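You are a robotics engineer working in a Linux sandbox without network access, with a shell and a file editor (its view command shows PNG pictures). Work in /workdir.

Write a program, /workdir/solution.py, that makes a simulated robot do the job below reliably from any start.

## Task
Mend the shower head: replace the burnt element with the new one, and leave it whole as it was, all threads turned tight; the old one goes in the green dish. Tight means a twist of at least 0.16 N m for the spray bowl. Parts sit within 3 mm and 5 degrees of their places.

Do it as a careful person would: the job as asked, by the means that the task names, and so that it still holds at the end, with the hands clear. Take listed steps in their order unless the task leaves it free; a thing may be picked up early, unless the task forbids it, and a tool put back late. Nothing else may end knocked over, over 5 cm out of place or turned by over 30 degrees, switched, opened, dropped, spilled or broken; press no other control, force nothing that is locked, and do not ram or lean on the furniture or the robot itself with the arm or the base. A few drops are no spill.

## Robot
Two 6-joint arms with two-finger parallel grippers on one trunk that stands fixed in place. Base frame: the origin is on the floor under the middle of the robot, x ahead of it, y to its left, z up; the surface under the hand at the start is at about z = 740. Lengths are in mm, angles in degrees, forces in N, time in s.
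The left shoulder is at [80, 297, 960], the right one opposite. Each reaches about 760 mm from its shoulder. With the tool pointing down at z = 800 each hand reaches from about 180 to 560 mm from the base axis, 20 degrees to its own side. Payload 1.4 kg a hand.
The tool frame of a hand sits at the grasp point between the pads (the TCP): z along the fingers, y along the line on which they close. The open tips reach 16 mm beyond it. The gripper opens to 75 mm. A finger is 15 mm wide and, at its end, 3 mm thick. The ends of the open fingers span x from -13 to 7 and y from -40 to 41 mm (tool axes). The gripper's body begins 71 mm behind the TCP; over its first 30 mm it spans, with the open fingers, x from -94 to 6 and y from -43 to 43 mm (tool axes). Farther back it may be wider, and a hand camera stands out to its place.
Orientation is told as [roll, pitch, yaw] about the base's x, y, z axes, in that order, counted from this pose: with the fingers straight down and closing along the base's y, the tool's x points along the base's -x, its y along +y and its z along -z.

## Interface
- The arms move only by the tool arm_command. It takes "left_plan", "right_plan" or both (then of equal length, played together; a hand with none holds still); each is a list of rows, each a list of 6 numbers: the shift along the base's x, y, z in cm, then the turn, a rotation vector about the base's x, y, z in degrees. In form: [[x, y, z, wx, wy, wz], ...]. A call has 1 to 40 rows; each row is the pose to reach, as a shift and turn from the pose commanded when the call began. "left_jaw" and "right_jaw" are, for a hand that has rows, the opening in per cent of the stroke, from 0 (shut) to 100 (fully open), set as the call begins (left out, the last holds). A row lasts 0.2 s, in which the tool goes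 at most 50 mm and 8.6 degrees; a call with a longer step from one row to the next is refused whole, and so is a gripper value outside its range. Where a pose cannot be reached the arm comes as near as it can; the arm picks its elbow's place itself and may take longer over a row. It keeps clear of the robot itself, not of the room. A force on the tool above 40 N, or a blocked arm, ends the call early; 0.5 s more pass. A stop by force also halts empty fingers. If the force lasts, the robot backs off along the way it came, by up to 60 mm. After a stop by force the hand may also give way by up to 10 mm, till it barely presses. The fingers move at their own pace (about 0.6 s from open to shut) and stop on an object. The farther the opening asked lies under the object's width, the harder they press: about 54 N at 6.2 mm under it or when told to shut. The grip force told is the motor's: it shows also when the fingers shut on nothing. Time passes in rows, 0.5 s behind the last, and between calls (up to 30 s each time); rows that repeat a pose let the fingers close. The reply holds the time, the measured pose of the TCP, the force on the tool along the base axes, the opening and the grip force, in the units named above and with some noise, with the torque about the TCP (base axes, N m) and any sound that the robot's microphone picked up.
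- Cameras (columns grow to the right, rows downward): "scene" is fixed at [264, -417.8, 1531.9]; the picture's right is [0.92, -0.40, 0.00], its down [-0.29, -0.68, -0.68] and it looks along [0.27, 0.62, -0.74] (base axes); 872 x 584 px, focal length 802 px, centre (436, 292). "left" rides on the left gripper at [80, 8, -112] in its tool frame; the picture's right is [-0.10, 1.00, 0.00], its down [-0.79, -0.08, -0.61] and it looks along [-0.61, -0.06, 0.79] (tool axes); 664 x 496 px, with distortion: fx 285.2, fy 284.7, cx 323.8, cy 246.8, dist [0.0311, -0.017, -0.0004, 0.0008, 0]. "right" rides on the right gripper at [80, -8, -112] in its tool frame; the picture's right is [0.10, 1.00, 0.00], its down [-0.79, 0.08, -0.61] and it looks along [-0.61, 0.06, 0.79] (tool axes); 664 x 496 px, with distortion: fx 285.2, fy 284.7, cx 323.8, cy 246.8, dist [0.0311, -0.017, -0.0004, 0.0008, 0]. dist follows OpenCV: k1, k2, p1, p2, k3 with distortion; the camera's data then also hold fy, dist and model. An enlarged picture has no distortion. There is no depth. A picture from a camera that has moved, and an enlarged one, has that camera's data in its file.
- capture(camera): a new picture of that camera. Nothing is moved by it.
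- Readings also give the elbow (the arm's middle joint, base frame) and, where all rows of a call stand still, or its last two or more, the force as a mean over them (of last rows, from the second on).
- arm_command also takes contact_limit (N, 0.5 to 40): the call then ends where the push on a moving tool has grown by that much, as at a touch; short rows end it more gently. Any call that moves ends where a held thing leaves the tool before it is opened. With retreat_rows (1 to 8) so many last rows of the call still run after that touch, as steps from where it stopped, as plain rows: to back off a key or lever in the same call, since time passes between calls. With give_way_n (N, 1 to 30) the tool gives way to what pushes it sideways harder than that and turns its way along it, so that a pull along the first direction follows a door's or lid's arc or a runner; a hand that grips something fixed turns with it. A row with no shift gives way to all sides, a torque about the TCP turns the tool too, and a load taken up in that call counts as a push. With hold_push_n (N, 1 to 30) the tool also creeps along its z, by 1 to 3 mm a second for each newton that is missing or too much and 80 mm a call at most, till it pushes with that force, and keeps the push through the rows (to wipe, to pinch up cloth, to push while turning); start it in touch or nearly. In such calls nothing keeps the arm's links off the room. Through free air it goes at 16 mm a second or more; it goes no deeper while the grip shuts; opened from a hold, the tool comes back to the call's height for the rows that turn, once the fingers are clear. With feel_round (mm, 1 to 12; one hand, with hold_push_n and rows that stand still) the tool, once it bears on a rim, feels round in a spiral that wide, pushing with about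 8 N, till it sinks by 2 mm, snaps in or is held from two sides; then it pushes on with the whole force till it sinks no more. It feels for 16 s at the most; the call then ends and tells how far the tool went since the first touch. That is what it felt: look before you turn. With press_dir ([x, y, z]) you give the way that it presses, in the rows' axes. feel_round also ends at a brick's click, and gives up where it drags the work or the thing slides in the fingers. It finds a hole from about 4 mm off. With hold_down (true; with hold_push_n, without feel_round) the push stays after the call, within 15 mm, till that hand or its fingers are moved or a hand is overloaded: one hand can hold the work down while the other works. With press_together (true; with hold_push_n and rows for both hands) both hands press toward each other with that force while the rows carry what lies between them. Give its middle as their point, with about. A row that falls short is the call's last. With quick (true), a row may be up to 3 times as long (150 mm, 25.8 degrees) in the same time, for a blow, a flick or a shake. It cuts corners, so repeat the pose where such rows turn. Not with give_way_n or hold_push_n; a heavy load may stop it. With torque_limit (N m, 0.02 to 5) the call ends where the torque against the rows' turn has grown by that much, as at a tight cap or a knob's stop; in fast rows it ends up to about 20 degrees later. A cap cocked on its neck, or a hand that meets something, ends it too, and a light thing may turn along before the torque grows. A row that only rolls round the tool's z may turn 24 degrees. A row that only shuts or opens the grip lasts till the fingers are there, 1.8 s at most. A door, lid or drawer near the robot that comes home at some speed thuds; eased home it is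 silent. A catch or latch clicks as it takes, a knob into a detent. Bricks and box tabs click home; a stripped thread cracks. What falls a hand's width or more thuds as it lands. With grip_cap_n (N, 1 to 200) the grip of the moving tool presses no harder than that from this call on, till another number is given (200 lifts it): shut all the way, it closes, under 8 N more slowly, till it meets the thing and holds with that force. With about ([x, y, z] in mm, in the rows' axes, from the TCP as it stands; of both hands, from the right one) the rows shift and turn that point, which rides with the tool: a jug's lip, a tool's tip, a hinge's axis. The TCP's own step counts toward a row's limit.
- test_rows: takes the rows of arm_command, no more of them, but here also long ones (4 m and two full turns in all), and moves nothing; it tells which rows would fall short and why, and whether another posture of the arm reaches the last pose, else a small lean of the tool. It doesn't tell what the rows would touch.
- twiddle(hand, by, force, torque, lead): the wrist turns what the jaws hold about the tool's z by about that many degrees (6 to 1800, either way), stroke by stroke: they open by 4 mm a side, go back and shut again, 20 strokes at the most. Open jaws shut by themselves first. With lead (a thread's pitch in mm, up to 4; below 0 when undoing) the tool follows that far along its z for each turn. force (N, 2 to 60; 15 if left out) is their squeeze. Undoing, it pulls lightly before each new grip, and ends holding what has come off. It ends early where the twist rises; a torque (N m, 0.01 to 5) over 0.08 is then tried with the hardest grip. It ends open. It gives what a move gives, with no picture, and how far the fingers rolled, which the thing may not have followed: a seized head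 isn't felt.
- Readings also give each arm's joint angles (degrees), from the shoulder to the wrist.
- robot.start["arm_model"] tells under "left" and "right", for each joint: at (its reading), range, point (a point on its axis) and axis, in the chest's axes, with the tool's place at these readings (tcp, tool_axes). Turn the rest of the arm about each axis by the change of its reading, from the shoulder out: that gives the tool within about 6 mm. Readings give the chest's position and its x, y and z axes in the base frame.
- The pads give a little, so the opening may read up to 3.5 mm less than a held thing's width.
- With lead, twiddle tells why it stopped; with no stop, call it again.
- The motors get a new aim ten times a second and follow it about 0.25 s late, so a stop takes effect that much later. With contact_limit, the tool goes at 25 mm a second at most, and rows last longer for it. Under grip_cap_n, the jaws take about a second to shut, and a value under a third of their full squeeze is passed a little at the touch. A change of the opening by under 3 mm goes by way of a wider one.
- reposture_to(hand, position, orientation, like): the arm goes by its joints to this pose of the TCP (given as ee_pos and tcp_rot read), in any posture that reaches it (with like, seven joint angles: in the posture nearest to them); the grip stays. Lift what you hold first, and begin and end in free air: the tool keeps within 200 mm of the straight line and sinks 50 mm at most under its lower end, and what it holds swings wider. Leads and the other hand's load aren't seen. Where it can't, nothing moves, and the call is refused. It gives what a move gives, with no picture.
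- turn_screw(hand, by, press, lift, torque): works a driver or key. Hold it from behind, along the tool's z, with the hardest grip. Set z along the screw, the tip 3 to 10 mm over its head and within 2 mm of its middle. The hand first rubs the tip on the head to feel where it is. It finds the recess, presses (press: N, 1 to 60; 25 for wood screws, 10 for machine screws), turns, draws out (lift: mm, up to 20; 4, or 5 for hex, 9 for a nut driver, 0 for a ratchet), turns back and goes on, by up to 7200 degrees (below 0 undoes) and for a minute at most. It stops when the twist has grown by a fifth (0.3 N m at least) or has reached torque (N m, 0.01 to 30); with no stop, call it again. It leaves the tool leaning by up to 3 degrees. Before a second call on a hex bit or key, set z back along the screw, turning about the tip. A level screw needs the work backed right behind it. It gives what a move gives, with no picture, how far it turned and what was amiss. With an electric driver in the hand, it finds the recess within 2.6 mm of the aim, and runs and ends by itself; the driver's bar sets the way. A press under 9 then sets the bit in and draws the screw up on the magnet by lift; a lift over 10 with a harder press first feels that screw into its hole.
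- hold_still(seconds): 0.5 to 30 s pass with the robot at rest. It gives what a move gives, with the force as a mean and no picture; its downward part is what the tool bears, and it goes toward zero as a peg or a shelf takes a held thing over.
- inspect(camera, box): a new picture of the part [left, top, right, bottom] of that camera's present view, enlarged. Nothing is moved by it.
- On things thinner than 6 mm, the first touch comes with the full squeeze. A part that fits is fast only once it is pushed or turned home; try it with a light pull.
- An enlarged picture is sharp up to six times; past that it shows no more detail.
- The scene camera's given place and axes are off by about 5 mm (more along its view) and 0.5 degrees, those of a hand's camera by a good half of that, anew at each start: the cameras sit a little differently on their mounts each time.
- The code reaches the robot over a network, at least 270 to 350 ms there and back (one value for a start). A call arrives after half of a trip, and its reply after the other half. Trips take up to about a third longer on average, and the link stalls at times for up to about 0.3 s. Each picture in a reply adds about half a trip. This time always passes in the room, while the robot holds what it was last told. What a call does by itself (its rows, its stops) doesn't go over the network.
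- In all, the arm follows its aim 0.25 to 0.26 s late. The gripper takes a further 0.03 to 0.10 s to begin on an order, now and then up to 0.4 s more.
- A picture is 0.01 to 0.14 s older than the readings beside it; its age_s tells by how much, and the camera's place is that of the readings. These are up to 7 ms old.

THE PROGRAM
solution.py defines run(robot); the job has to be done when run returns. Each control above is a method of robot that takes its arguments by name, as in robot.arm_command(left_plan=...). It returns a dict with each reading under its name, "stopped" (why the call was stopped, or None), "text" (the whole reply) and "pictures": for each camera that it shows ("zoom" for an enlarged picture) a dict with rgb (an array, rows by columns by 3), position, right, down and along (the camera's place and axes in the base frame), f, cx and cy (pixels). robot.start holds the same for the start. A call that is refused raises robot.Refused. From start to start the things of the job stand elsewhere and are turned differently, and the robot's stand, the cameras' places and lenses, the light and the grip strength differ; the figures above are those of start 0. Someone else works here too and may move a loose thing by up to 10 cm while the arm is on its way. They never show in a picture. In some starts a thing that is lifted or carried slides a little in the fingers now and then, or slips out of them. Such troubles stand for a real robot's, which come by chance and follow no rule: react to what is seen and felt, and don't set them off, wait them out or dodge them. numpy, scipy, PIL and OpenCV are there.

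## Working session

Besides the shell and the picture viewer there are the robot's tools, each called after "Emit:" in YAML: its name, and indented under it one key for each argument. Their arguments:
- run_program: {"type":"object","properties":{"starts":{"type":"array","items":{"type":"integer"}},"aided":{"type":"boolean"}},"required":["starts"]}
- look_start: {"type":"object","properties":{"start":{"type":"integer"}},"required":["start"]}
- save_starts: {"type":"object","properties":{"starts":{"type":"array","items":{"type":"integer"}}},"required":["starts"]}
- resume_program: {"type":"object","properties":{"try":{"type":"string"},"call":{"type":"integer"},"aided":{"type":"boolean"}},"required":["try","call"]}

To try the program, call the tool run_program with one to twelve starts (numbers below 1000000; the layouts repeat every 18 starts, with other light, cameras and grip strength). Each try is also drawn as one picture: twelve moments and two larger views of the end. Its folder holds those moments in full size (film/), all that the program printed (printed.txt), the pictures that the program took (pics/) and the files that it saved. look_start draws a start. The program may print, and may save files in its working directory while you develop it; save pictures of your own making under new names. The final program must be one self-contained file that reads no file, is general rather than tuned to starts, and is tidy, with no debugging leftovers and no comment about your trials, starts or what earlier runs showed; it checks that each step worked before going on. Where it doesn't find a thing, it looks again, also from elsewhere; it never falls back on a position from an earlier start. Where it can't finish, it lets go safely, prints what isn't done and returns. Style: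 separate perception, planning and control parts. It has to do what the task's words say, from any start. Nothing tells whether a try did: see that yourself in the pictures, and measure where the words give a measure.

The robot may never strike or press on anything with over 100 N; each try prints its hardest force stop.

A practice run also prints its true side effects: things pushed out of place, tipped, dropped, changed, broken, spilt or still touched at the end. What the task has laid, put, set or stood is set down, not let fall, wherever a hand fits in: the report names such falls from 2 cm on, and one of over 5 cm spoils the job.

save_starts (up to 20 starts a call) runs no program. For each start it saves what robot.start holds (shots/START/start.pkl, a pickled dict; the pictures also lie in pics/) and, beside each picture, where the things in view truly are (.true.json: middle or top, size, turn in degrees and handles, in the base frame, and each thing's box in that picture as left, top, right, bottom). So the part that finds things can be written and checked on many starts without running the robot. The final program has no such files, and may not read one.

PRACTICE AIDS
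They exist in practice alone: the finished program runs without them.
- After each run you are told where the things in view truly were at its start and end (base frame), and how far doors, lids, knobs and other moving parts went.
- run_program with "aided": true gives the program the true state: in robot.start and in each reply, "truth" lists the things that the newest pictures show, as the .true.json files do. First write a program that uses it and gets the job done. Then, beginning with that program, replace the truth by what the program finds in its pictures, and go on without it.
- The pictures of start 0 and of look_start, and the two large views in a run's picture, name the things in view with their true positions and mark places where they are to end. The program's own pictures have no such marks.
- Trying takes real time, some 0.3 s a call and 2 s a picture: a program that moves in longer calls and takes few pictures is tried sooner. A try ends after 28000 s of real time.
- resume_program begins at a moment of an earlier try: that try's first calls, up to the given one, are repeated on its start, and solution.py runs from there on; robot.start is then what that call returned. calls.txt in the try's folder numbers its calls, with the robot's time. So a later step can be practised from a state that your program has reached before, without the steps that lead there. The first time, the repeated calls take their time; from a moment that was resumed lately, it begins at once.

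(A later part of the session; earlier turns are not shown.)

Emit:
run_program:
  starts: [200,201,202,203,204,205,206,207,208,209,210,211]
  aided: true

```text
start 200: the program ran to its end; ended at 1411 s after 516 calls; force stops 0; side effects: none; picture: runs/047_start200/film.png
truly, at the start (base frame, mm): new element middle [428.0, 244.0, 776.0], turned -169.0 degrees; spray bowl middle [525.0, 240.0, 824.0], turned -90.0 degrees; scrap dish top [525.0, -25.0, 756.0], turned -90.0 degrees; shower housing middle [557.0, 240.0, 774.0], turned -90.0 degrees; green dish middle [525.0, -25.0, 763.0], turned -90.0 degrees; shower work board middle [585.0, 240.0, 761.0], turned -90.0 degrees
truly, at the end (base frame, mm): spray bowl middle [525.0, 241.0, 824.0], turned -91.0 degrees; burnt element middle [536.0, -38.0, 778.0], turned -101.0 degrees; scrap dish top [525.0, -25.0, 756.0], turned -90.0 degrees
16 Trouble: the spray bowl isn't where it was
117 Trouble: the chamber slipped out of the fingers
126 Trouble: the chamber lies the other way round
158 Trouble: the chamber slipped out of the fingers
188 Trouble: the chamber slipped out of the fingers
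285 Trouble: the new element slipped out of the fingers
381 Trouble: the spray bowl slipped out of the fingers
516 The shower head is mended.

start 201: the program ran to its end; ended at 1031 s after 376 calls; force stops 0; side effects: shower burnt was dropped, not set down; picture: runs/047_start201/film.png
truly, at the start (base frame, mm): new element middle [430.0, -50.0, 776.0], turned 61.0 degrees; spray bowl middle [525.0, 90.0, 824.0], turned -90.0 degrees; scrap dish top [516.0, -159.0, 756.0], turned 150.0 degrees; shower housing middle [557.0, 90.0, 774.0], turned -90.0 degrees; shower work board middle [585.0, 90.0, 761.0], turned -90.0 degrees; green dish middle [516.0, -159.0, 763.0], turned 150.0 degrees
truly, at the end (base frame, mm): spray bowl middle [526.0, 90.0, 824.0], turned -89.0 degrees; burnt element middle [522.0, -162.0, 772.0], turned -119.0 degrees; scrap dish top [516.0, -159.0, 756.0], turned 150.0 degrees
16 Trouble: the spray bowl isn't where it was
163 Trouble: the burnt element slipped out of the fingers
182 Trouble: the new element slipped out of the fingers
376 The shower head is mended.

start 202: the program ran to its end; ended at 937 s after 371 calls; force stops 0; side effects: none; picture: runs/047_start202/film.png
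truly, at the start (base frame, mm): new element middle [449.0, 36.0, 776.0], turned 38.0 degrees; spray bowl middle [475.0, 140.0, 824.0], turned -90.0 degrees; scrap dish top [475.0, -125.0, 756.0], turned -90.0 degrees; shower housing middle [506.0, 140.0, 774.0], turned -90.0 degrees; green dish middle [475.0, -125.0, 763.0], turned -90.0 degrees; shower work board middle [535.0, 140.0, 761.0], turned -90.0 degrees
truly, at the end (base frame, mm): spray bowl middle [475.0, 140.0, 824.0], turned -106.0 degrees; burnt element middle [479.0, -144.0, 772.0], turned -2.0 degrees; scrap dish top [475.0, -125.0, 756.0], turned -90.0 degrees
115 Trouble: the chamber slipped out of the fingers
162 Trouble: the burnt element slipped out of the fingers
371 The shower head is mended.

start 203: the program ran to its end; ended at 1084 s after 409 calls; force stops 0; side effects: none; picture: runs/047_start203/film.png
truly, at the start (base frame, mm): new element middle [457.0, 154.0, 768.0], turned -154.0 degrees; spray bowl middle [475.0, 240.0, 824.0], turned -90.0 degrees; scrap dish top [475.0, -25.0, 756.0], turned -90.0 degrees; shower housing middle [506.0, 240.0, 774.0], turned -90.0 degrees; green dish middle [475.0, -25.0, 763.0], turned -90.0 degrees; shower work board middle [535.0, 240.0, 761.0], turned -90.0 degrees
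truly, at the end (base frame, mm): spray bowl middle [475.0, 242.0, 824.0], turned -92.0 degrees; burnt element middle [466.0, -30.0, 772.0], turned -112.0 degrees; scrap dish top [475.0, -25.0, 756.0], turned -90.0 degrees; shower housing middle [506.0, 241.0, 774.0], turned -91.0 degrees
117 Trouble: the chamber slipped out of the fingers
124 Trouble: the chamber isn't where it was
248 Trouble: the chamber slipped out of the fingers
409 The shower head is mended.

start 204: the program ran to its end; ended at 1023 s after 393 calls; force stops 0; side effects: none; picture: runs/047_start204/film.png
truly, at the start (base frame, mm): new element middle [610.0, 122.0, 776.0], turned 146.0 degrees; spray bowl middle [525.0, 240.0, 824.0], turned -90.0 degrees; scrap dish top [525.0, -25.0, 756.0], turned -90.0 degrees; shower housing middle [556.0, 240.0, 774.0], turned -90.0 degrees; green dish middle [525.0, -25.0, 763.0], turned -90.0 degrees; shower work board middle [585.0, 240.0, 761.0], turned -90.0 degrees
truly, at the end (base frame, mm): heating chamber middle [489.0, 522.0, 780.0], turned -72.0 degrees; new element middle [527.0, 240.0, 808.0], turned 91.0 degrees; spray bowl middle [648.0, 406.0, 788.0], turned 175.0 degrees; burnt element middle [515.0, -26.0, 772.0], turned -110.0 degrees; scrap dish top [525.0, -25.0, 756.0], turned -90.0 degrees
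85 Trouble: the spray bowl slipped out of the fingers
124 Trouble: the chamber slipped out of the fingers
141 Trouble: the chamber lies the other way round
230 Trouble: the chamber slipped out of the fingers
241 Trouble: the chamber slipped out of the fingers
272 Trouble: the chamber slipped out of the fingers
306 Trouble: the chamber doesn't go down over the socket
322 Trouble: the chamber doesn't go down over the socket
342 Trouble: the chamber doesn't go down over the socket
361 Trouble: the chamber doesn't go down over the socket
384 Trouble: the chamber doesn't go down over the socket
393 Not done: putting back the chamber, screwing the spray bowl on tight.

start 205: the program ran to its end; ended at 1018 s after 396 calls; force stops 0; side effects: none; picture: runs/047_start205/film.png
truly, at the start (base frame, mm): new element middle [428.0, 121.0, 776.0], turned 178.0 degrees; spray bowl middle [525.0, 140.0, 824.0], turned -90.0 degrees; scrap dish top [525.0, -125.0, 756.0], turned -90.0 degrees; shower housing middle [557.0, 140.0, 774.0], turned -90.0 degrees; green dish middle [525.0, -125.0, 763.0], turned -90.0 degrees; shower work board middle [585.0, 140.0, 761.0], turned -90.0 degrees
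truly, at the end (base frame, mm): spray bowl middle [525.0, 141.0, 824.0], turned -91.0 degrees; burnt element middle [540.0, -146.0, 778.0], turned -107.0 degrees; scrap dish top [525.0, -125.0, 756.0], turned -90.0 degrees
121 Trouble: the chamber slipped out of the fingers
175 Trouble: the new element slipped out of the fingers
396 The shower head is mended.

start 206: the program ran to its end; ended at 1114 s after 418 calls; force stops 9, the hardest at 44 N; side effects: shower housing was pushed out of place; picture: runs/047_start206/film.png
truly, at the start (base frame, mm): new element middle [560.0, 0.0, 776.0], turned -105.0 degrees; spray bowl middle [525.0, 140.0, 824.0], turned -90.0 degrees; scrap dish top [501.0, -107.0, 756.0], turned -179.0 degrees; green dish middle [501.0, -107.0, 763.0], turned -179.0 degrees; shower housing middle [556.0, 140.0, 774.0], turned -90.0 degrees; shower work board middle [585.0, 140.0, 761.0], turned -90.0 degrees
truly, at the end (base frame, mm): heating chamber middle [453.0, 233.0, 779.0], turned -168.0 degrees; new element middle [522.0, 342.0, 809.0], turned -96.0 degrees; spray bowl middle [661.0, 396.0, 788.0], turned 106.0 degrees; burnt element middle [486.0, -109.0, 772.0], turned -112.0 degrees; scrap dish top [502.0, -107.0, 756.0], turned -179.0 degrees; shower housing middle [554.0, 339.0, 774.0], turned -96.0 degrees
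115 Trouble: the chamber slipped out of the fingers
125 Trouble: the chamber lies the other way round
204 Trouble: the new element slipped out of the fingers
305 Trouble: the housing can't be made out
315 Trouble: the chamber isn't where it was
321 Trouble: the chamber lies the other way round
360 Trouble: the fingers missed the chamber
366 Trouble: the chamber lies the other way round
388 Trouble: the fingers missed the chamber
394 Trouble: the chamber lies the other way round
416 Trouble: the fingers missed the chamber
418 Not done: putting back the chamber, screwing the spray bowl on tight.

start 207: the program ran to its end; ended at 1079 s after 390 calls; force stops 0; side effects: none; picture: runs/047_start207/film.png
truly, at the start (base frame, mm): new element middle [374.0, 106.0, 776.0], turned 179.0 degrees; spray bowl middle [475.0, 140.0, 824.0], turned -90.0 degrees; scrap dish top [493.0, -102.0, 756.0], turned -16.0 degrees; green dish middle [493.0, -102.0, 763.0], turned -16.0 degrees; shower housing middle [506.0, 140.0, 774.0], turned -90.0 degrees; shower work board middle [535.0, 140.0, 761.0], turned -90.0 degrees
truly, at the end (base frame, mm): heating chamber middle [475.0, 142.0, 810.0], turned -82.0 degrees; new element middle [475.0, 141.0, 808.0], turned -89.0 degrees; spray bowl middle [475.0, 141.0, 824.0], turned -92.0 degrees; burnt element middle [474.0, -97.0, 772.0], turned -117.0 degrees; scrap dish top [493.0, -102.0, 756.0], turned -16.0 degrees
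125 Trouble: the chamber slipped out of the fingers
181 Trouble: the new element slipped out of the fingers
216 Trouble: the chamber isn't where it was
240 Trouble: the chamber slipped out of the fingers
390 The shower head is mended.

start 208: the program ran to its end; ended at 517 s after 153 calls; force stops 0; side effects: none; picture: runs/047_start208/film.png
truly, at the start (base frame, mm): new element middle [537.0, 28.0, 776.0], turned -14.0 degrees; spray bowl middle [475.0, 190.0, 824.0], turned -90.0 degrees; scrap dish top [475.0, -75.0, 756.0], turned -90.0 degrees; shower housing middle [507.0, 190.0, 774.0], turned -90.0 degrees; green dish middle [475.0, -75.0, 763.0], turned -90.0 degrees; shower work board middle [535.0, 190.0, 761.0], turned -90.0 degrees
truly, at the end (base frame, mm): heating chamber middle [423.0, 322.0, 779.0], turned -100.0 degrees; new element middle [537.0, 28.0, 776.0], turned -14.0 degrees; spray bowl middle [599.0, 409.0, 788.0], turned 115.0 degrees; burnt element middle [475.0, 190.0, 808.0], turned -89.0 degrees; scrap dish top [475.0, -75.0, 756.0], turned -90.0 degrees
109 Trouble: the chamber slipped out of the fingers
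133 Trouble: the left hand didn't get to its goal (out of reach)
136 Trouble: the left hand didn't get to its goal (out of reach)
139 Trouble: the left hand didn't get to its goal (out of reach)
142 Trouble: the left hand didn't get to its goal (out of reach)
145 Trouble: the left hand didn't get to its goal (out of reach)
148 Trouble: the left hand didn't get to its goal (out of reach)
151 Trouble: the left hand didn't get to its goal (out of reach)
153 Not done: taking out the chamber, putting the burnt element in the dish, plugging in the new element, putting back the chamber, screwing the spray bowl on tight.

start 209: the program ran to its end; ended at 1094 s after 427 calls; force stops 0; side effects: none; picture: runs/047_start209/film.png
truly, at the start (base frame, mm): new element middle [579.0, 16.0, 776.0], turned -21.0 degrees; spray bowl middle [525.0, 140.0, 824.0], turned -90.0 degrees; scrap dish top [454.0, -68.0, 756.0], turned 123.0 degrees; green dish middle [454.0, -68.0, 763.0], turned 123.0 degrees; shower housing middle [557.0, 140.0, 774.0], turned -90.0 degrees; shower work board middle [585.0, 140.0, 761.0], turned -90.0 degrees
truly, at the end (base frame, mm): new element middle [525.0, 141.0, 808.0], turned -90.0 degrees; spray bowl middle [525.0, 141.0, 824.0], turned -91.0 degrees; burnt element middle [472.0, -71.0, 778.0], turned -117.0 degrees; scrap dish top [454.0, -68.0, 756.0], turned 123.0 degrees
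166 Trouble: the new element slipped out of the fingers
226 Trouble: the chamber slipped out of the fingers
281 Trouble: the spray bowl slipped out of the fingers
427 The shower head is mended.

start 210: the program ran to its end; ended at 1072 s after 415 calls; force stops 0; side effects: none; picture: runs/047_start210/film.png
truly, at the start (base frame, mm): new element middle [427.0, 98.0, 768.0], turned 34.0 degrees; spray bowl middle [475.0, 190.0, 824.0], turned -90.0 degrees; scrap dish top [475.0, -75.0, 756.0], turned -90.0 degrees; shower housing middle [506.0, 190.0, 774.0], turned -90.0 degrees; green dish middle [475.0, -75.0, 763.0], turned -90.0 degrees; shower work board middle [535.0, 190.0, 761.0], turned -90.0 degrees
truly, at the end (base frame, mm): spray bowl middle [475.0, 191.0, 824.0], turned -151.0 degrees; burnt element middle [452.0, -78.0, 772.0], turned -129.0 degrees; scrap dish top [475.0, -75.0, 756.0], turned -90.0 degrees
115 Trouble: the chamber slipped out of the fingers
179 Trouble: the new element slipped out of the fingers
273 Trouble: the spray bowl slipped out of the fingers
415 The shower head is mended.

start 211: the program ran to its end; ended at 1096 s after 418 calls; force stops 0; side effects: none; picture: runs/047_start211/film.png
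truly, at the start (base frame, mm): new element middle [465.0, 10.0, 776.0], turned 10.0 degrees; spray bowl middle [525.0, 140.0, 824.0], turned -90.0 degrees; scrap dish top [525.0, -125.0, 756.0], turned -90.0 degrees; shower housing middle [557.0, 140.0, 774.0], turned -90.0 degrees; shower work board middle [585.0, 140.0, 761.0], turned -90.0 degrees; green dish middle [525.0, -125.0, 763.0], turned -90.0 degrees
truly, at the end (base frame, mm): spray bowl middle [525.0, 141.0, 824.0], turned -92.0 degrees; burnt element middle [504.0, -121.0, 772.0], turned -137.0 degrees; scrap dish top [525.0, -125.0, 756.0], turned -90.0 degrees
90 Trouble: the spray bowl slipped out of the fingers
130 Trouble: the chamber slipped out of the fingers
260 Trouble: the chamber slipped out of the fingers
418 The shower head is mended.
```

```bash
cd /workdir; python dev/rev.py 047 | cut -c1-330; cat dev/seg.sh
```

```text
047_start200 prepare@0 remove_bowl@10 
    !16 Trouble: the spray bowl isn't where it was remove_chamber@104 
    !115 FORCED DROP chamber row 10 of 22 [514.2 382.6 862.7] <thud@116> 
    !117 Trouble: the chamber slipped out of the fingers 
    !126 Trouble: the chamber lies the other way round <stop@158> 
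    !158 Trouble: the chamber slipped out of the fingers <reach@159> <stop@188> 
    !188 Trouble: the chamber slipped out of the fingers <reach@189> discard_burnt@238 <pop@253> insert_new@267 
    !283 FORCED DROP new element row 6 of 21 [435.4 242.9 823.7] 
    !285 Trouble: the new element slipped out of the fingers <snap@318> refit_chamber@323 
    !347 FORCED DROP chamber row 4 of 9 [520.1 240.2 810.3] refit_bowl@366 <stop@381> 
    !381 Trouble: the spray bowl slipped out of the fingers withdraw@514
    min: BOWL=0.36@15 resting ELEMENT=0.91@7 shape=0.62@369 dots=0.06@15 resting BOWL=0.26@387 HOUSING_SIDE=0.14@501 CHAMBER=0.31@351 resting CHAMBER=0.23@193 HOUSING=0.77@243 ELEMENT=0.81@315 pins=0.53@298
047_start201 prepare@0 remove_bowl@10 
    !16 Trouble: the spray bowl isn't where it was remove_chamber@124 discard_burnt@142 <pop@157> 
    !161 FORCED DROP burnt element row 15 of 16 [ 489.3 -124.2  836. ] 
    !163 Trouble: the burnt element slipped out of the fingers <reach@164> insert_new@168 
    !180 FORCED DROP new element row 6 of 8 [526.3  96.9 809. ] 
    !182 Trouble: the new element slipped out of the fingers <snap@216> refit_chamber@221 refit_bowl@261 withdraw@374
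    min: BOWL=0.16@36 resting ELEMENT=0.87@7 shape=0.67@33 dots=0.02@36 resting BOWL=0.1@23 HOUSING_SIDE=0.47@291 CHAMBER=0.76@223 HOUSING=0.78@147 ELEMENT=0.83@170 pins=0.0@197
047_start202 prepare@0 remove_bowl@10 remove_chamber@100 
    !113 FORCED DROP chamber row 9 of 18 [472.6 252.7 834.4] 
    !115 Trouble: the chamber slipped out of the fingers discard_burnt@136 <pop@153> 
    !160 FORCED DROP burnt element row 2 of 7 [ 458.1 -114.4  818.4] 
    !162 Trouble: the burnt element slipped out of the fingers insert_new@167 <snap@221> refit_chamber@226 refit_bowl@254 withdraw@369
    min: BOWL=0.58@98 resting ELEMENT=0.83@7 shape=0.62@12 dots=0.15@269 HOUSING_SIDE=0.48@355 CHAMBER=0.73@106 resting CHAMBER=0.79@119 HOUSING=0.76@141 ELEMENT=0.83@212 pins=0.62@191
047_start203 prepare@0 remove_bowl@10 remove_chamber@104 
    !115 FORCED DROP chamber row 9 of 19 [476.7 352.  844.1] <thud@116> 
    !117 Trouble: the chamber slipped out of the fingers 
    !124 Trouble: the chamber isn't where it was discard_burnt@145 <pop@166> insert_new@180 <snap@223> refit_chamber@228 
    !246 FORCED DROP chamber row 7 of 8 [474.7 238.  852.1] 
    !248 Trouble: the chamber slipped out of the fingers refit_bowl@280 withdraw@407
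    min: BOWL=0.63@63 resting ELEMENT=0.8@7 shape=0.59@12 dots=0.0@299 HOUSING_SIDE=0.39@384 CHAMBER=0.24@124 resting CHAMBER=0.96@128 HOUSING=0.81@150 ELEMENT=0.78@186 pins=0.53@203
047_start204 prepare@0 remove_bowl@10 <stop@85> 
    !85 Trouble: the spray bowl slipped out of the fingers remove_chamber@111 
    !122 FORCED DROP chamber row 5 of 21 [524.9 300.7 862.6] 
    !124 Trouble: the chamber slipped out of the fingers 
    !141 Trouble: the chamber lies the other way round discard_burnt@159 <pop@176> insert_new@190 <snap@215> refit_chamber@220 <stop@230> 
    !230 Trouble: the chamber slipped out of the fingers <stop@241> 
    !241 Trouble: the chamber slipped out of the fingers <stop@272> 
    !272 Trouble: the chamber slipped out of the fingers <reach@273> 
    !306 Trouble: the chamber doesn't go down over the socket 
    !322 Trouble: the chamber doesn't go down over the socket 
    !342 Trouble: the chamber doesn't go down over the socket 
    !361 Trouble: the chamber doesn't go down over the socket 
    !384 Trouble: the chamber doesn't go down over the socket free_hands@384 withdraw@384 
    !393 Not done: putting back the chamber, screwing the spray bowl on tight.
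    min: BOWL=0.73@17 resting ELEMENT=0.88@7 shape=0.61@12 dots=0.71@15 HOUSING_SIDE=0.49@101 resting BOWL=0.83@89 CHAMBER=0.18@363 resting CHAMBER=0.83@127 HOUSING=0.68@360 ELEMENT=0.76@192 pins=0.58@199
047_start205 prepare@0 remove_bowl@10 remove_chamber@108 
    !119 FORCED DROP chamber row 15 of 26 [509.1 348.2 861.6] <thud@120> 
    !121 Trouble: the chamber slipped out of the fingers discard_burnt@132 <pop@147> insert_new@161 
    !173 FORCED DROP new element row 3 of 8 [516.6 140.5 825.6] 
    !175 Trouble: the new element slipped out of the fingers <snap@230> refit_chamber@235 refit_bowl@267 withdraw@394
    min: BOWL=0.68@316 resting ELEMENT=0.82@179 shape=0.63@270 dots=0.75@316 HOUSING_SIDE=0.48@296 CHAMBER=0.81@110 resting CHAMBER=0.0@127 HOUSING=0.78@137 ELEMENT=0.84@197 pins=0.59@204
047_start206 prepare@0 remove_bowl@10 remove_chamber@100 
    !113 FORCED DROP chamber row 3 of 19 [530.9 162.9 862.1] 
    !115 Trouble: the chamber slipped out of the fingers 
    !125 Trouble: the chamber lies the other way round discard_burnt@157 <pop@172> insert_new@186 
    !202 FORCED DROP new element row 5 of 7 [526.8 140.5 815.1] 
    !204 Trouble: the new element slipped out of the fingers <snap@252> refit_chamber@257 <F14@273> <F12@277> 
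    !277 FORCED DROP chamber row 10 of 11 [517.9 140.8 835.2] <F11@290> <F17@294> <F24@298> <pop, thud@302> <stop@302> 
    !305 Trouble: the housing can't be made out 
    !315 Trouble: the chamber isn't where it was <reach@320> 
    !321 Trouble: the chamber lies the other way round <reach@322> <reach@324> <stop@348> <stop@350> <stop@352> <stop@354> <stop@356> <stop@358> 
    !360 Trouble: the fingers missed the chamber 
    !366 Trouble: the chamber lies the other way round <stop@373> <F39@375> <F38@378> <stop@381> <F39@383> <stop@386> 
    !388 Trouble: the fingers missed the chamber 
    !394 Trouble: the chamber lies the other way round <stop@401> <F40@403> <F38@406> <stop@409> <F37@411> <stop@414> 
    !416 Trouble: the fingers missed the chamber free_hands@416 withdraw@418 
    !418 Not done: putting back the chamber, screwing the spray bowl on tight.
    min: BOWL=0.67@80 resting ELEMENT=0.78@7 shape=0.66@12 dots=0.69@29 HOUSING_SIDE=0.5@90 CHAMBER=0.25@304 resting CHAMBER=0.43@118 HOUSING=0.2@305 ELEMENT=0.74@210 pins=0.0@197
047_start207 prepare@0 remove_bowl@18 remove_chamber@112 
    !123 FORCED DROP chamber row 16 of 19 [454.  339.3 794.2] 
    !125 Trouble: the chamber slipped out of the fingers discard_burnt@130 <pop@146> insert_new@160 
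    !179 FORCED DROP new element row 4 of 8 [477.6 149.  814.5] 
    !181 Trouble: the new element slipped out of the fingers <reach@182> <snap@208> refit_chamber@213 
    !216 Trouble: the chamber isn't where it was 
    !238 FORCED DROP chamber row 5 of 8 [469.  142.7 843.9] 
    !240 Trouble: the chamber slipped out of the fingers refit_bowl@273 withdraw@388
    min: BOWL=0.68@310 resting ELEMENT=0.0@7 shape=0.64@276 dots=0.84@288 HOUSING_SIDE=0.48@102 CHAMBER=0.19@216 resting CHAMBER=0.32@222 HOUSING=0.78@134 ELEMENT=0.81@162 pins=0.0@192
047_start208 prepare@0 remove_bowl@10 remove_chamber@98 <stop@109> 
    !109 Trouble: the chamber slipped out of the fingers <reach@133> 
    !133 Trouble: the left hand didn't get to its goal (out of reach) <reach@134> <reach@136> 
    !136 Trouble: the left hand didn't get to its goal (out of reach) <reach@137> <reach@139> 
    !139 Trouble: the left hand didn't get to its goal (out of reach) <reach@140> <reach@142> 
    !142 Trouble: the left hand didn't get to its goal (out of reach) <reach@143> <reach@145> 
    !145 Trouble: the left hand didn't get to its goal (out of reach) <reach@146> <reach@148> 
    !148 Trouble: the left hand didn't get to its goal (out of reach) <reach@149> <reach@151> 
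    !151 Trouble: the left hand didn't get to its goal (out of reach) free_hands@151 <reach@152> withdraw@153 
    !153 Not done: taking out the chamber, putting the burnt element in the dish, plugging in the new element, putting 
    min: BOWL=0.74@63 resting ELEMENT=0.86@7 shape=0.66@12 dots=0.81@27 HOUSING_SIDE=0.49@88 CHAMBER=0.88@102 resting CHAMBER=0.3@121
047_start209 prepare@0 remove_bowl@10 remove_chamber@96 discard_burnt@114 <pop@131> insert_new@145 
    !164 FORCED DROP new element row 2 of 8 [526.5 143.3 811. ] 
    !166 Trouble: the new element slipped out of the fingers <snap@201> refit_chamber@206 
    !224 FORCED DROP chamber row 7 of 8 [525.6 139.7 845.4] 
    !226 Trouble: the chamber slipped out of the fingers refit_bowl@261 
    !279 FORCED DROP spray bowl row 4 of 7 [526.1 141.  859.4] 
    !281 Trouble: the spray bowl slipped out of the fingers withdraw@425
    min: BOWL=0.5@19 resting ELEMENT=0.87@7 shape=0.64@12 dots=0.06@323 HOUSING_SIDE=0.48@335 CHAMBER=0.63@208 HOUSING=0.67@156 ELEMENT=0.75@172 pins=0.0@179 resting CHAMBER=0.97@230 resting BOWL=0.74@285
047_start210 prepare@0 remove_bowl@10 remove_chamber@98 
    !113 FORCED DROP chamber row 11 of 19 [474.8 322.2 827.7] 
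    !115 Trouble: the chamber slipped out of the fingers discard_burnt@138 <pop@155> insert_new@169 
    !177 FORCED DROP new element row 23 of 26 [419.9 115.6 829.1] 
    !179 Trouble: the new element slipped out of the fingers <snap@212> refit_chamber@217 refit_bowl@254 
    !271 FORCED DROP spray bowl row 1 of 7 [480.  190.3 862.6] 
    !273 Trouble: the spray bowl slipped out of the fingers withdraw@413
    min: BOWL=0.66@38 resting ELEMENT=0.91@7 shape=0.66@256 dots=0.58@285 HOUSING_SIDE=0.49@407 CHAMBER=0.69@123 resting CHAMBER=0.96@119 HOUSING=0.83@143 ELEMENT=0.83@171 pins=0.42@192 resting BOWL=0.82@277
047_start211 prepare@0 remove_bowl@10 
    !88 FORCED DROP spray bowl row 8 of 21 [585.1 230.  870.3] 
    !90 Trouble: the spray bowl slipped out of the fingers remove_chamber@117 
    !128 FORCED DROP chamber row 6 of 18 [526.4 218.5 858.4] <thud@129> 
    !130 Trouble: the chamber slipped out of the fingers discard_burnt@167 <pop@184> insert_new@198 <snap@233> refit_chamber@238 
    !258 FORCED DROP chamber row 7 of 8 [528.2 141.4 840.9] 
    !260 Trouble: the chamber slipped out of the fingers refit_bowl@295 withdraw@416
    min: BOWL=0.57@66 resting ELEMENT=0.87@7 shape=0.6@298 dots=0.47@310 HOUSING_SIDE=0.49@322 resting BOWL=0.25@95 CHAMBER=0.77@253 resting CHAMBER=0.82@133 HOUSING=0.77@172 ELEMENT=0.84@200 pins=0.66@222
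#!/bin/bash
# seg.sh run from to [width]
awk -v a=$2 -v b=$3 '/^\[[0-9]+\]/{n=substr($1,2)+0} n>=a&&n<=b' /workdir/runs/$1/log.txt | sed "s/np.float64//g; s/'camera': //; s/'box': //; s/array//g" | grep -v "^\[[0-9]*\] inspect.*NOTHING" | cut -c1-${4:-230}
```

```bash
cd /workdir && ls runs | tail -20 && wc -l src/*.py && cat dev/seg.sh && cat dev/drops.py
```

```text
041_start122
041_start123
041_start125
042_start40
043_start40
044_start40
045_start40
046_start114
047_start200
047_start201
047_start202
047_start203
047_start204
047_start205
047_start206
047_start207
047_start208
047_start209
047_start210
047_start211
  114 src/a_geometry.py
   88 src/b_models.py
   60 src/b_parts.py
  211 src/c_view.py
  232 src/d_find.py
  164 src/e_plan.py
  222 src/f_control.py
  377 src/g_bench.py
  551 src/h_job.py
 2019 total
#!/bin/bash
# seg.sh run from to [width]
awk -v a=$2 -v b=$3 '/^\[[0-9]+\]/{n=substr($1,2)+0} n>=a&&n<=b' /workdir/runs/$1/log.txt | sed "s/np.float64//g; s/'camera': //; s/'box': //; s/array//g" | grep -v "^\[[0-9]*\] inspect.*NOTHING" | cut -c1-${4:-230}
_att=Job.attempt
def _attempt(self,step):
    print(f'##### {step.__name__} t={self.rig.robot.t} undone={self.undone:.0f}')
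    r=_att(self,step)
    if r and step.__name__ not in('withdraw','free_hands') and CHECK: checkpoint(self,step.__name__)
    return r
Job.attempt=_attempt
def _wrap(cls,name,show=None):
    f=getattr(cls,name)
    def g(self,*a,**k):
        r=f(self,*a,**k)
        if show: print('   ',name,show(self,r,*a,**k))
        return r
    g.__name__=name; setattr(cls,name,g)
_wrap(Job,'see_in_housing',lambda s,r,h,p,*a,**k:(p.name,r.p,r.axis[:2]*57.3,round(r.yaw,1),tr(p.name,'housing')))
_wrap(Job,'bowl_height',lambda s,r,*a:(round(r,1),round(s.undone),tr('bowl','housing')))
_wrap(Job,'best_grasp',lambda s,r,h,p,*a,**k:(h.side,p.name,r))
_wrap(Job,'hunt',lambda s,r,p:(p.name,p.middle,p.place.axis*57.3,tr(p.name)))
_wrap(Job,'see_dish',lambda s,r,c:(r,s.dish and s.dish.p,tr('green dish')))
_wrap(Job,'take',lambda s,r,h,p:(p.name,round(s.undone),tr(p.name)))
_wrap(Job,'put_down',lambda s,r,h,p:(p.p,tr('')))
_fr=fit_resting
def fit_resting(view,shape,colour,spot):
    f=_fr(view,shape,colour,spot)
    print(f"      resting {_name(shape)} at {spot} p={f.pose.p} tilt={f.pose.axis*57.3} share={f.share:.2f} n={f.count:.0f}")
    if DRAW: _draw(view,shape,f.pose,(),'resting')
    return f
_fd=find_dish
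def find_dish(*a):
    f=_fd(*a); print('      dish',f.pose and f.pose.p,round(float(f.share),2)); return f
_df=dish_filled
def dish_filled(view,dish):
    span = np.arange(-46, 47, 2.0)
    tone = view.sample(view.tone, view.project(dish.at([[x, y, 16] for x in span for y in span])))
    r=_df(view,dish); print('      filled',r,round(float(np.mean((tone[:, 0] > tone[:, 1] - 0.03) & (tone[:, 1] < 4.9))),3)); tr('burnt','green'); return r
_wrap(Job,'into_dish',lambda s,r,h,g:(h.side,round(r[0],1),round((r[1]@g).tilt),(r[1]@g).p-s.dish.p))
CHECK=True

import sys as _sys
_D={'step':None,'todo':set(),'rng':None}
_att2=Job.attempt
def _attempt2(self,step):
    _D['step']=step.__name__
    return _att2(self,step)
Job.attempt=_attempt2
_follow=Hand.follow
def _dropping(self,*legs,pace=STEADY,origin=None,opening=None,**options):
    caller=_sys._getframe(1).f_code.co_name
    rng=_D['rng']
    if self.load and _D['step'] in _D['todo'] and caller in('travel','hop') and self.held.p[2]>BOARD_TOP+(50 if self.load.shape is not ELEMENT else 5) and rng.random()<(0.65 if caller=='travel' else 0.4):
        rows=[self.pose]
        for leg in legs: rows+=paced(rows[-1],leg,*pace)
        k=int(rng.integers(1,len(rows)))
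        _D['todo'].discard(_D['step'])
        self.play(rows[1:k+1])
        print('FORCED DROP',self.load.name,'row',k,'of',len(rows),self.held.p)
        self.play([self.pose]*2,**{f'{self.side}_jaw':min(100,(self.width+7)/.75)})
        return _follow(self,[self.pose],opening=0,grip_cap_n=15.0)
    return _follow(self,*legs,pace=pace,origin=origin,opening=opening,**options)
Hand.follow=_dropping
def run(robot):
    rng=_D['rng']=np.random.default_rng(int(abs(sum(robot.start['left_joint angles'])*10+sum(robot.start['pictures']['scene']['position'])*1000))+SEED)
    _D['todo']=set(rng.choice(STEPS,NDROP,replace=False))
    print('DROPS',_D['todo'])
    Job(Tracer(robot)).work()
SEED=0; NDROP=3
STEPS=['remove_bowl','remove_chamber','discard_burnt','insert_new','refit_chamber','refit_bowl']
```

```bash
cd /workdir && cat src/g_bench.py
```

```text
# ======================================================================================
# Handling: finding, taking and putting down parts
# ======================================================================================

Grasp = namedtuple("Grasp", "yaw lean hold aside", defaults=(None, None, 0.0))
LOW_LEAN = 54.0                        # from which the hand's camera sees under what is held


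class Part:
    """A part: its shape and colour, how it is held, and where it was last seen."""

    def __init__(self, name, shape, colour=None, hold=0.0, width=0.0, lean=30.0, force=40.0):
        self.name, self.shape, self.colour = name, shape, colour
        self.hold, self.width, self.lean, self.force = hold, width, lean, force
        self.place, self.missing = None, False

    @property
    def middle(self):
        return self.place.at(Z * self.shape.height / 2)

    @property
    def opening(self):
        return min(self.width + (16 if self.place.lying else 24), FULL_OPENING)

    @property
    def bulky(self):
        return 2 * self.shape.radius > FULL_OPENING

    @property
    def taken_by_rim(self):
        return self.bulky and self.place.upturned

    def lose(self, last_place):
        self.place, self.missing = last_place, True

    def tool(self, grasp, lift=0.0):
        """The tool pose of a grasp, whose yaw and lean count as if the part were first set straight.

        For a lying part the yaw counts from the heading of its top.
        """
        point = self.place.at(Z * (grasp.hold or self.hold))
        pose = grasp_pose(point, grasp.yaw + self.place.lying * heading(self.place.axis), grasp.lean or self.lean)
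        pose = pose @ Pose(Y * grasp.aside)
        if self.place.tilt > 8:
            pose = pose.turned(swing(Z, self.place.upward), point)
        away = -pose.axis if self.bulky and self.place.lying else Z
        return pose.shifted(away * lift + Z * self.place.lying * (2 + 12 * abs(pose.R[2, 1])))

    def grasps(self, side, any_way):
        """The grasps to choose from; unless `any_way`, those with which it can be held upright."""
        yaws = yaws_around(side, self.place.p)
        if self.taken_by_rim:
            rim = self.shape.radius - BOWL_WALL / 2
            return [Grasp(yaw, 48, 7, aside) for yaw in yaws for aside in (-rim, rim)]
        if self.place.upturned:
            return [Grasp(yaw, LOW_LEAN, self.shape.height - self.hold) for yaw in yaws]
        if not self.place.lying:
            return [Grasp(yaw, lean) for yaw in yaws for lean in np.arange(self.lean, 61, 6)]
        if self.bulky or not any_way:
            return [Grasp(yaw, LOW_LEAN) for yaw in (0, -10, 10, -20, 20)]
        return [Grasp(yaw, lean + slant, hold) for yaw, lean in ((0, 90), (180, -90))
                for slant in (-15, 0, 15, 30, 45) for hold in (self.hold, self.shape.height / 2)]


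class Bench:
    """Both hands and what they know of the work board."""

    def __init__(self, robot):
        self.rig = Rig(robot)
        self.hands = self.left, self.right = Hand(self.rig, "left"), Hand(self.rig, "right")
        self.scene = SceneCamera(self.rig)
        self.housing = Part("housing", HOUSING)
        self.bowl = Part("spray bowl", BOWL, is_blue, hold=69.5, width=33, lean=32)
        self.chamber = Part("chamber", CHAMBER, is_dull, hold=38, width=53, force=30)
        self.burnt = Part("burnt element", ELEMENT, is_dull, hold=38, width=31, force=45)
        self.new = Part("new element", ELEMENT, is_red, hold=38, width=31, lean=LOW_LEAN, force=45)
        self.parts = [self.bowl, self.chamber, self.burnt, self.new]
        self.dish = None
        self.clutter = []

    # ---- what is where

    def unheld(self):
        return [part for part in self.parts if part.place and part not in (self.left.load, self.right.load)]

    def obstacles(self, *without):
        housing = self.housing.place
        if housing is None:
            return Obstacles([(*WORK_AREA.mean(0), BOARD_TOP + 115, 600)])
        posts = [(*housing.p[:2], BOARD_TOP + RIM, 53)] + [(*point[:2], BOARD_TOP + 12, 25) for point in self.clutter]
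        posts += [(*housing.at([x, y, 0])[:2], BOARD_TOP + 33, radius) for x, y, radius in CRADLE]
        if self.dish and self.dish not in without:
            posts += [(*self.dish.at([x, y, 0])[:2], BOARD_TOP + 22, 34) for x in (-28, 28) for y in (-28, 28)]
        for part in self.unheld():
            if part not in without:
                droop = part.shape.radius * np.hypot(*part.place.axis[:2])
                posts += [(*(part.place.at(Z * h) + Z * droop), part.shape.radius) for h in (0, part.shape.height)]
        return Obstacles(posts, housing)

    def from_housing(self, point):
        return np.linalg.norm(flat(point - self.housing.place.p))

    def at_housing(self, part):
        return self.from_housing(part.middle) < 45

    def board_spots(self, xs, ys):
        """Points of the board, given from the housing."""
        return [flat(self.housing.place.at([x, y, 0])) + Z * BOARD_TOP for x in xs for y in ys]

    def note_head(self, housing):
        """Notes the place of the closed shower head and of what is in it."""
        self.housing.place = housing
        self.chamber.place, self.burnt.place = housing.shifted(Z * FLOOR), housing.shifted(Z * ELEMENT_SEAT)

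    def adopt(self, housing):
        """Notes where the left hand finds the head, and moves along what was seen from afar."""
        offset = flat(housing.p - self.housing.place.p)
        self.scene.offset += offset
        self.dish, self.new.place = self.dish.shifted(offset), self.new.place.shifted(offset)
        self.clutter = [point + offset for point in self.clutter]
        self.note_head(housing)

    # ---- searching

    def rest(self, hand):
        outward = 1 if hand is self.left else -1
        goal = Pose([165, 500 * outward, 960], attitude(60 * outward, 5))
        hand.tilt = np.eye(3)
        if hand.load is None and np.linalg.norm(hand.pose.p - goal.p) > 30:
            hand.travel(goal, self.obstacles(), FULL_OPENING)

    def hover(self, hand, point, distance):
        """Brings a hand's camera to where it looks down on a point."""
        goal, obstacles = viewpoint(hand.side, point, distance), self.obstacles()
        hand.travel(goal.shifted(Z * max(obstacles.lift(hand.body.pegs(goal), HEADROOM), 0)), obstacles)

    def views(self):
        """Cameras to search with, from one place after another."""
        for hand in self.hands:
            self.rest(hand)
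        yield self.scene
        for hand, y in ((self.left, 340), (self.left, 130), (self.right, -90), (self.right, 60)):
            if hand.load is None:
                self.hover(hand, np.array([470.0, y, BOARD_TOP]), 340)
                yield hand
                self.rest(hand)
        yield self.scene

    def find_shower_head(self):
        for camera in self.views():
            wide = camera.look()
            for knob in patches(wide, is_blue, BOARD_TOP + 102, 120)[:3]:
                guess = Pose([*knob[:2], BOARD_TOP + BOWL_SEAT])
                view = camera.look(guess.at(Z * 20), 125)
                fit = locate(view, BOWL, guess, 45)
                handle = find_handle(view, fit.pose) if fit.share > 0.4 else None
                if handle is not None:
                    self.bowl.place = Pose(at_height(view, fit.pose, BOWL, guess.p[2] + BOWL.height / 2).p)
                    self.note_head(Pose(self.bowl.place.p - Z * BOWL_SEAT, turn(Z * handle)))
                    low, high = BOARD_SPAN + [[30, 30], [-30, -30]]
                    wood = ((point, self.housing.place.local(point)[:2])
                            for point in patches(wide, is_wood, BOARD_TOP + 8, 400))
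                    self.clutter = [point for point, at in wood
                                    if np.all((at > low) & (at < high)) and np.linalg.norm(at) > 125]
                    return
        raise Trouble("the shower head isn't to be seen")

    def see_dish(self, camera):
        """Looks for the dish: near its last place if it has one, then anywhere."""
        view = camera.look()
        for near in ([self.dish.p] if self.dish else []) + patches(view, is_green, BOARD_TOP + 16, 1500)[:2]:
            fit = find_dish(view, near, 130)
            if fit.share > 0.45:
                self.dish = fit.pose
                return True
        return False

    def camera_on_dish(self):
        for camera in self.views():
            if self.see_dish(camera):
                return camera
        raise Trouble("the green dish isn't to be seen")

    def grounded(self, view, pose, shape):
        """A pose found in a picture, moved along the line of sight onto the housing or else the board."""
        on_board, on_housing = (at_height(view, pose, shape, BOARD_TOP + rise + shape.middle_height(pose.axis))
                                for rise in (0, BOWL_SEAT))
        return on_housing if self.from_housing(on_housing.at(Z * shape.height / 2)) < 45 else on_board

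    def hunt(self, part):
        """Searches the whole board and the housing for a part, however it has come to rest."""
        spots = self.board_spots(range(-180, 181, 60), range(-360, 361, 60))
        seat = flat(self.housing.place.p) + Z * (BOARD_TOP + BOWL_SEAT)
        for camera in self.views():
            best = Fit(None)
            for spot in likely_spots(camera.look(), part.shape, part.colour, spots)[:4] + [seat]:
                if best.share < 0.72:
                    view = camera.look(spot + Z * part.shape.height / 2, part.shape.height + 25)
                    fit = fit_resting(view, part.shape, part.colour, spot)
                    best = better(best, Fit(self.grounded(view, fit.pose, part.shape), fit.share))
            if best.share > 0.6:
                part.place, part.missing = best.pose, False
                return
        raise Trouble(f"the {part.name} isn't to be seen")

    def find(self, part):
        if part.missing or part.place is None:
            self.hunt(part)
        return part

    # ---- looking closely

    def close_look(self, hand, part, place, reach):
        """An enlarged picture of the place where a part should be."""
        return hand.look(place.at(Z * part.shape.height * 0.55), 1.3 * max(part.shape.radius, 26) + reach)

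    def sight(self, hand, part, reach=8.0):
        """Looks at a part near its last place and notes where it is."""
        for span in (reach, reach + 20):
            view = self.close_look(hand, part, part.place, span)
            fit = right_way_round(view, part.shape, locate(view, part.shape, part.place, span))
            fit = sharpened(view, fit) if part is self.bowl else fit
            if fit.share > 0.45:
                break
        else:
            part.missing = True
            raise Lost(f"the {part.name} isn't where it was")
        believed, part.place = part.place, hand.level(fit.pose)[0] if fit.pose.tilt < 8 else fit.pose
        if part.place.axis @ believed.axis < 0:
            raise Trouble(f"the {part.name} lies the other way round")

    def check_grip(self, hand):
        """Notes how the held part sits, as it may slide or swing in the fingers; tells whether it was seen."""
        part, best = hand.load, Fit(None)
        for reach, swings in ((8.0, [0]), (24.0, [0, -10, 10, -20, 20])):
            if best.share < 0.62:
                view = self.close_look(hand, part, hand.held, reach)
                guesses = [hand.pose @ hand.grip.turned(turn(Y * angle), PAD) for angle in swings]
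                fit = better(*(locate(view, part.shape, guess, reach, sway=(10.0, 10.0, 0.01)) for guess in guesses))
                fit = sharpened(view, fit) if part is self.bowl else fit
                best = better(best, Fit(hand.pose.inverse() @ fit.pose, fit.share))
        if best.share > 0.4:
            hand.grip = best.pose
        return best.share > 0.4

    # ---- taking

    def best_grasp(self, hand, part, limit=None, any_way=False):
        """The easiest grasp and its merit; `limit` caps the merit of a tool pose."""
        inside = [other for other in self.unheld() if np.linalg.norm(flat(other.middle - part.middle)) < 25]
        body, obstacles = Body(part.opening), self.obstacles(part, *inside)
        plans = []
        for grasp in part.grasps(hand.side, any_way):
            tool = part.tool(grasp)
            merit = min(ease(hand.side, [tool, tool.shifted(Z * 50)], body, obstacles), limit(tool) if limit else 99)
            awkward = (abs(tool_yaw(hand.side, tool) - bearing(hand.side, tool.p)) / 200 + 10 * abs(tool.R[2, 1])
                       + angle_between(tool.axis, -Z) / 40)
            plans.append((merit - awkward, grasp, merit))
        return max(plans, key=lambda plan: plan[0])[1:]

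    def home_in(self, hand, part, grasp, lift=0.0, within=1.5, opening=None):
        """Brings the open fingers to a part, or over it, by sight."""
        for attempt in range(5):
            goal = part.tool(grasp, lift)
            if attempt and np.linalg.norm(goal.p - hand.pose.p) < within + 0.2 * attempt:
                return
            hand.hop(goal, opening=opening)
            if hand.reading("wrist_force")[2] > 12:
                hand.shift(Z * 20)
            self.sight(hand, part)

    def reach_for(self, hand, part, grasp):
        """Comes from afar to just over a part."""
        hand.travel(part.tool(grasp, 45), self.obstacles(), FULL_OPENING)
        self.sight(hand, part, 48)
        self.home_in(hand, part, grasp, 22, 3.0, part.opening)

    def come_to(self, hand, part, limit=None, any_way=False):
        """Brings the open fingers round a part; one that lies badly for this is first moved aside."""
        grasp, merit = self.best_grasp(hand, self.find(part), limit, any_way)
        if part.place.upturned or merit < 0 and (part.place.lying or not self.at_housing(part)):
            merits = {other: self.best_grasp(other, part, any_way=True)[1] for other in self.hands}
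            mover = hand if merits[hand] > 0 else max(merits, key=merits.get)
            if part.place.upturned or merits[mover] > merit + 2:
                self.move_aside(mover, part, hand)
                grasp, _ = self.best_grasp(hand, part, limit, any_way)
        self.reach_for(hand, part, grasp)
        self.home_in(hand, part, grasp)

    def take(self, hand, part):
        hand.close(60 if part.taken_by_rim else part.force)
        if hand.width < 1 or abs(hand.width - (BOWL_WALL if part.taken_by_rim else part.width)) > 5:
            self.let_go(hand, part)
            part.lose(part.place)
            raise Lost(f"the fingers missed the {part.name}")
        hand.load, hand.grip, hand.grip_width = part, hand.pose.inverse() @ part.place, hand.width

    def stand_up(self, hand):
        """Lifts a part that was taken lying and turns it upright."""
        if hand.held.lying:
            obstacles = self.obstacles()
            goal = hand.holding(hand.standing_on(hand.held.p + Z * 25, bearing(hand.side, hand.held.p)))
            hand.travel(goal.shifted(Z * max(obstacles.lift(hand.body.pegs(goal), HEADROOM), 0)), obstacles)

    def fetch(self, hand, part, limit=None):
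        """Takes a part, wherever it is, and holds it upright."""
        if hand.load is not part:
            self.come_to(hand, part, limit)
            self.take(hand, part)
        self.stand_up(hand)

    # ---- putting down

    def let_go(self, hand, part, lift=30.0):
        hand.open(10 if hand.load and hand.grip_width < 8 else part.opening)
        hand.shift(lift * (-hand.pose.axis if part.place.lying else Z), STEADY)

    def parking_place(self, hand, taker):
        """Where to stand the hand's load, out of the way of the work and in reach of `taker`."""
        part, obstacles = hand.load, self.obstacles()

        def merit(spot):
            tools = {side: grasp_pose(spot + Z * part.hold, bearing(side, spot), part.lean)
                     for side in (hand.side, taker.side)}
            away = self.from_housing(spot)
            return (min(obstacles.clearance(load_pegs(part.shape, Pose(spot))) - 55, 0)
                    + min(away - part.shape.radius - 192, 0) - away / 20
                    + min(35, *(joint_margin(side, tool) for side, tool in tools.items()))
                    + min(obstacles.clearance(hand.body.pegs(tools[hand.side])), 30))
        spot = max(self.board_spots(range(-40, 161, 20), range(-280, 281, 20)), key=merit)
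        return hand.standing_on(spot, bearing(hand.side, spot))

    def laying_place(self, hand, taker):
        """Where to lay the hand's load so that `taker` can take it and stand it up."""
        part, obstacles = hand.load, self.obstacles()
        body, trial = Body(part.width + 16), copy.copy(part)

        def merit(place):
            trial.place = place
            taking = ease(taker.side, [trial.tool(Grasp(0, LOW_LEAN), lift) for lift in (0, 50)], body, obstacles)
            tool = hand.holding(place)
            laying = ease(hand.side, [tool.shifted(d) for d in (0, Z * 40, Z * 10 - 40 * tool.axis)], body, obstacles)
            return min(taking, laying) - np.linalg.norm(place.p - hand.held.p) / 120
        room = max(part.shape.radius, 25)
        spots = [spot for spot in self.board_spots(np.arange(room - 95, 141, 30), np.arange(room - 325, 326 - room, 30))
                 if obstacles.clearance(np.array([[*spot, room]])) > 20]
        return max((hand.lying_on(spot, yaw) for spot in spots for yaw in yaws_around(hand.side, spot)[::3]), key=merit)

    def put_down(self, hand, place):
        """Sets the held part down at a pose and lets go."""
        part = hand.load
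        hand.travel(hand.holding(place).shifted(Z * HEADROOM), self.obstacles())
        if self.check_grip(hand):
            hand.follow([hand.holding(place).shifted(Z * 12)], pace=GENTLE)
        hand.press(2, 3.6)
        part.place = hand.held
        self.let_go(hand, part)
        self.sight(hand, part, 12)

    def put_aside(self, hand, taker):
        """Stands the load aside, or lays it there if it is an element or isn't upright."""
        laid = hand.held.tilt > 50 or hand.load.shape is ELEMENT
        self.put_down(hand, (self.laying_place if laid else self.parking_place)(hand, taker))
        if hand is not taker:
            self.rest(hand)

    def move_aside(self, mover, part, taker):
        """Takes a part in whatever way is easiest and puts it where `taker` gets at it."""
        if mover is not taker:
            self.rest(taker)
        grasp, _ = self.best_grasp(mover, part, any_way=True)
        self.reach_for(mover, part, grasp)
        self.home_in(mover, part, grasp)
        self.take(mover, part)
        self.put_aside(mover, taker)
```

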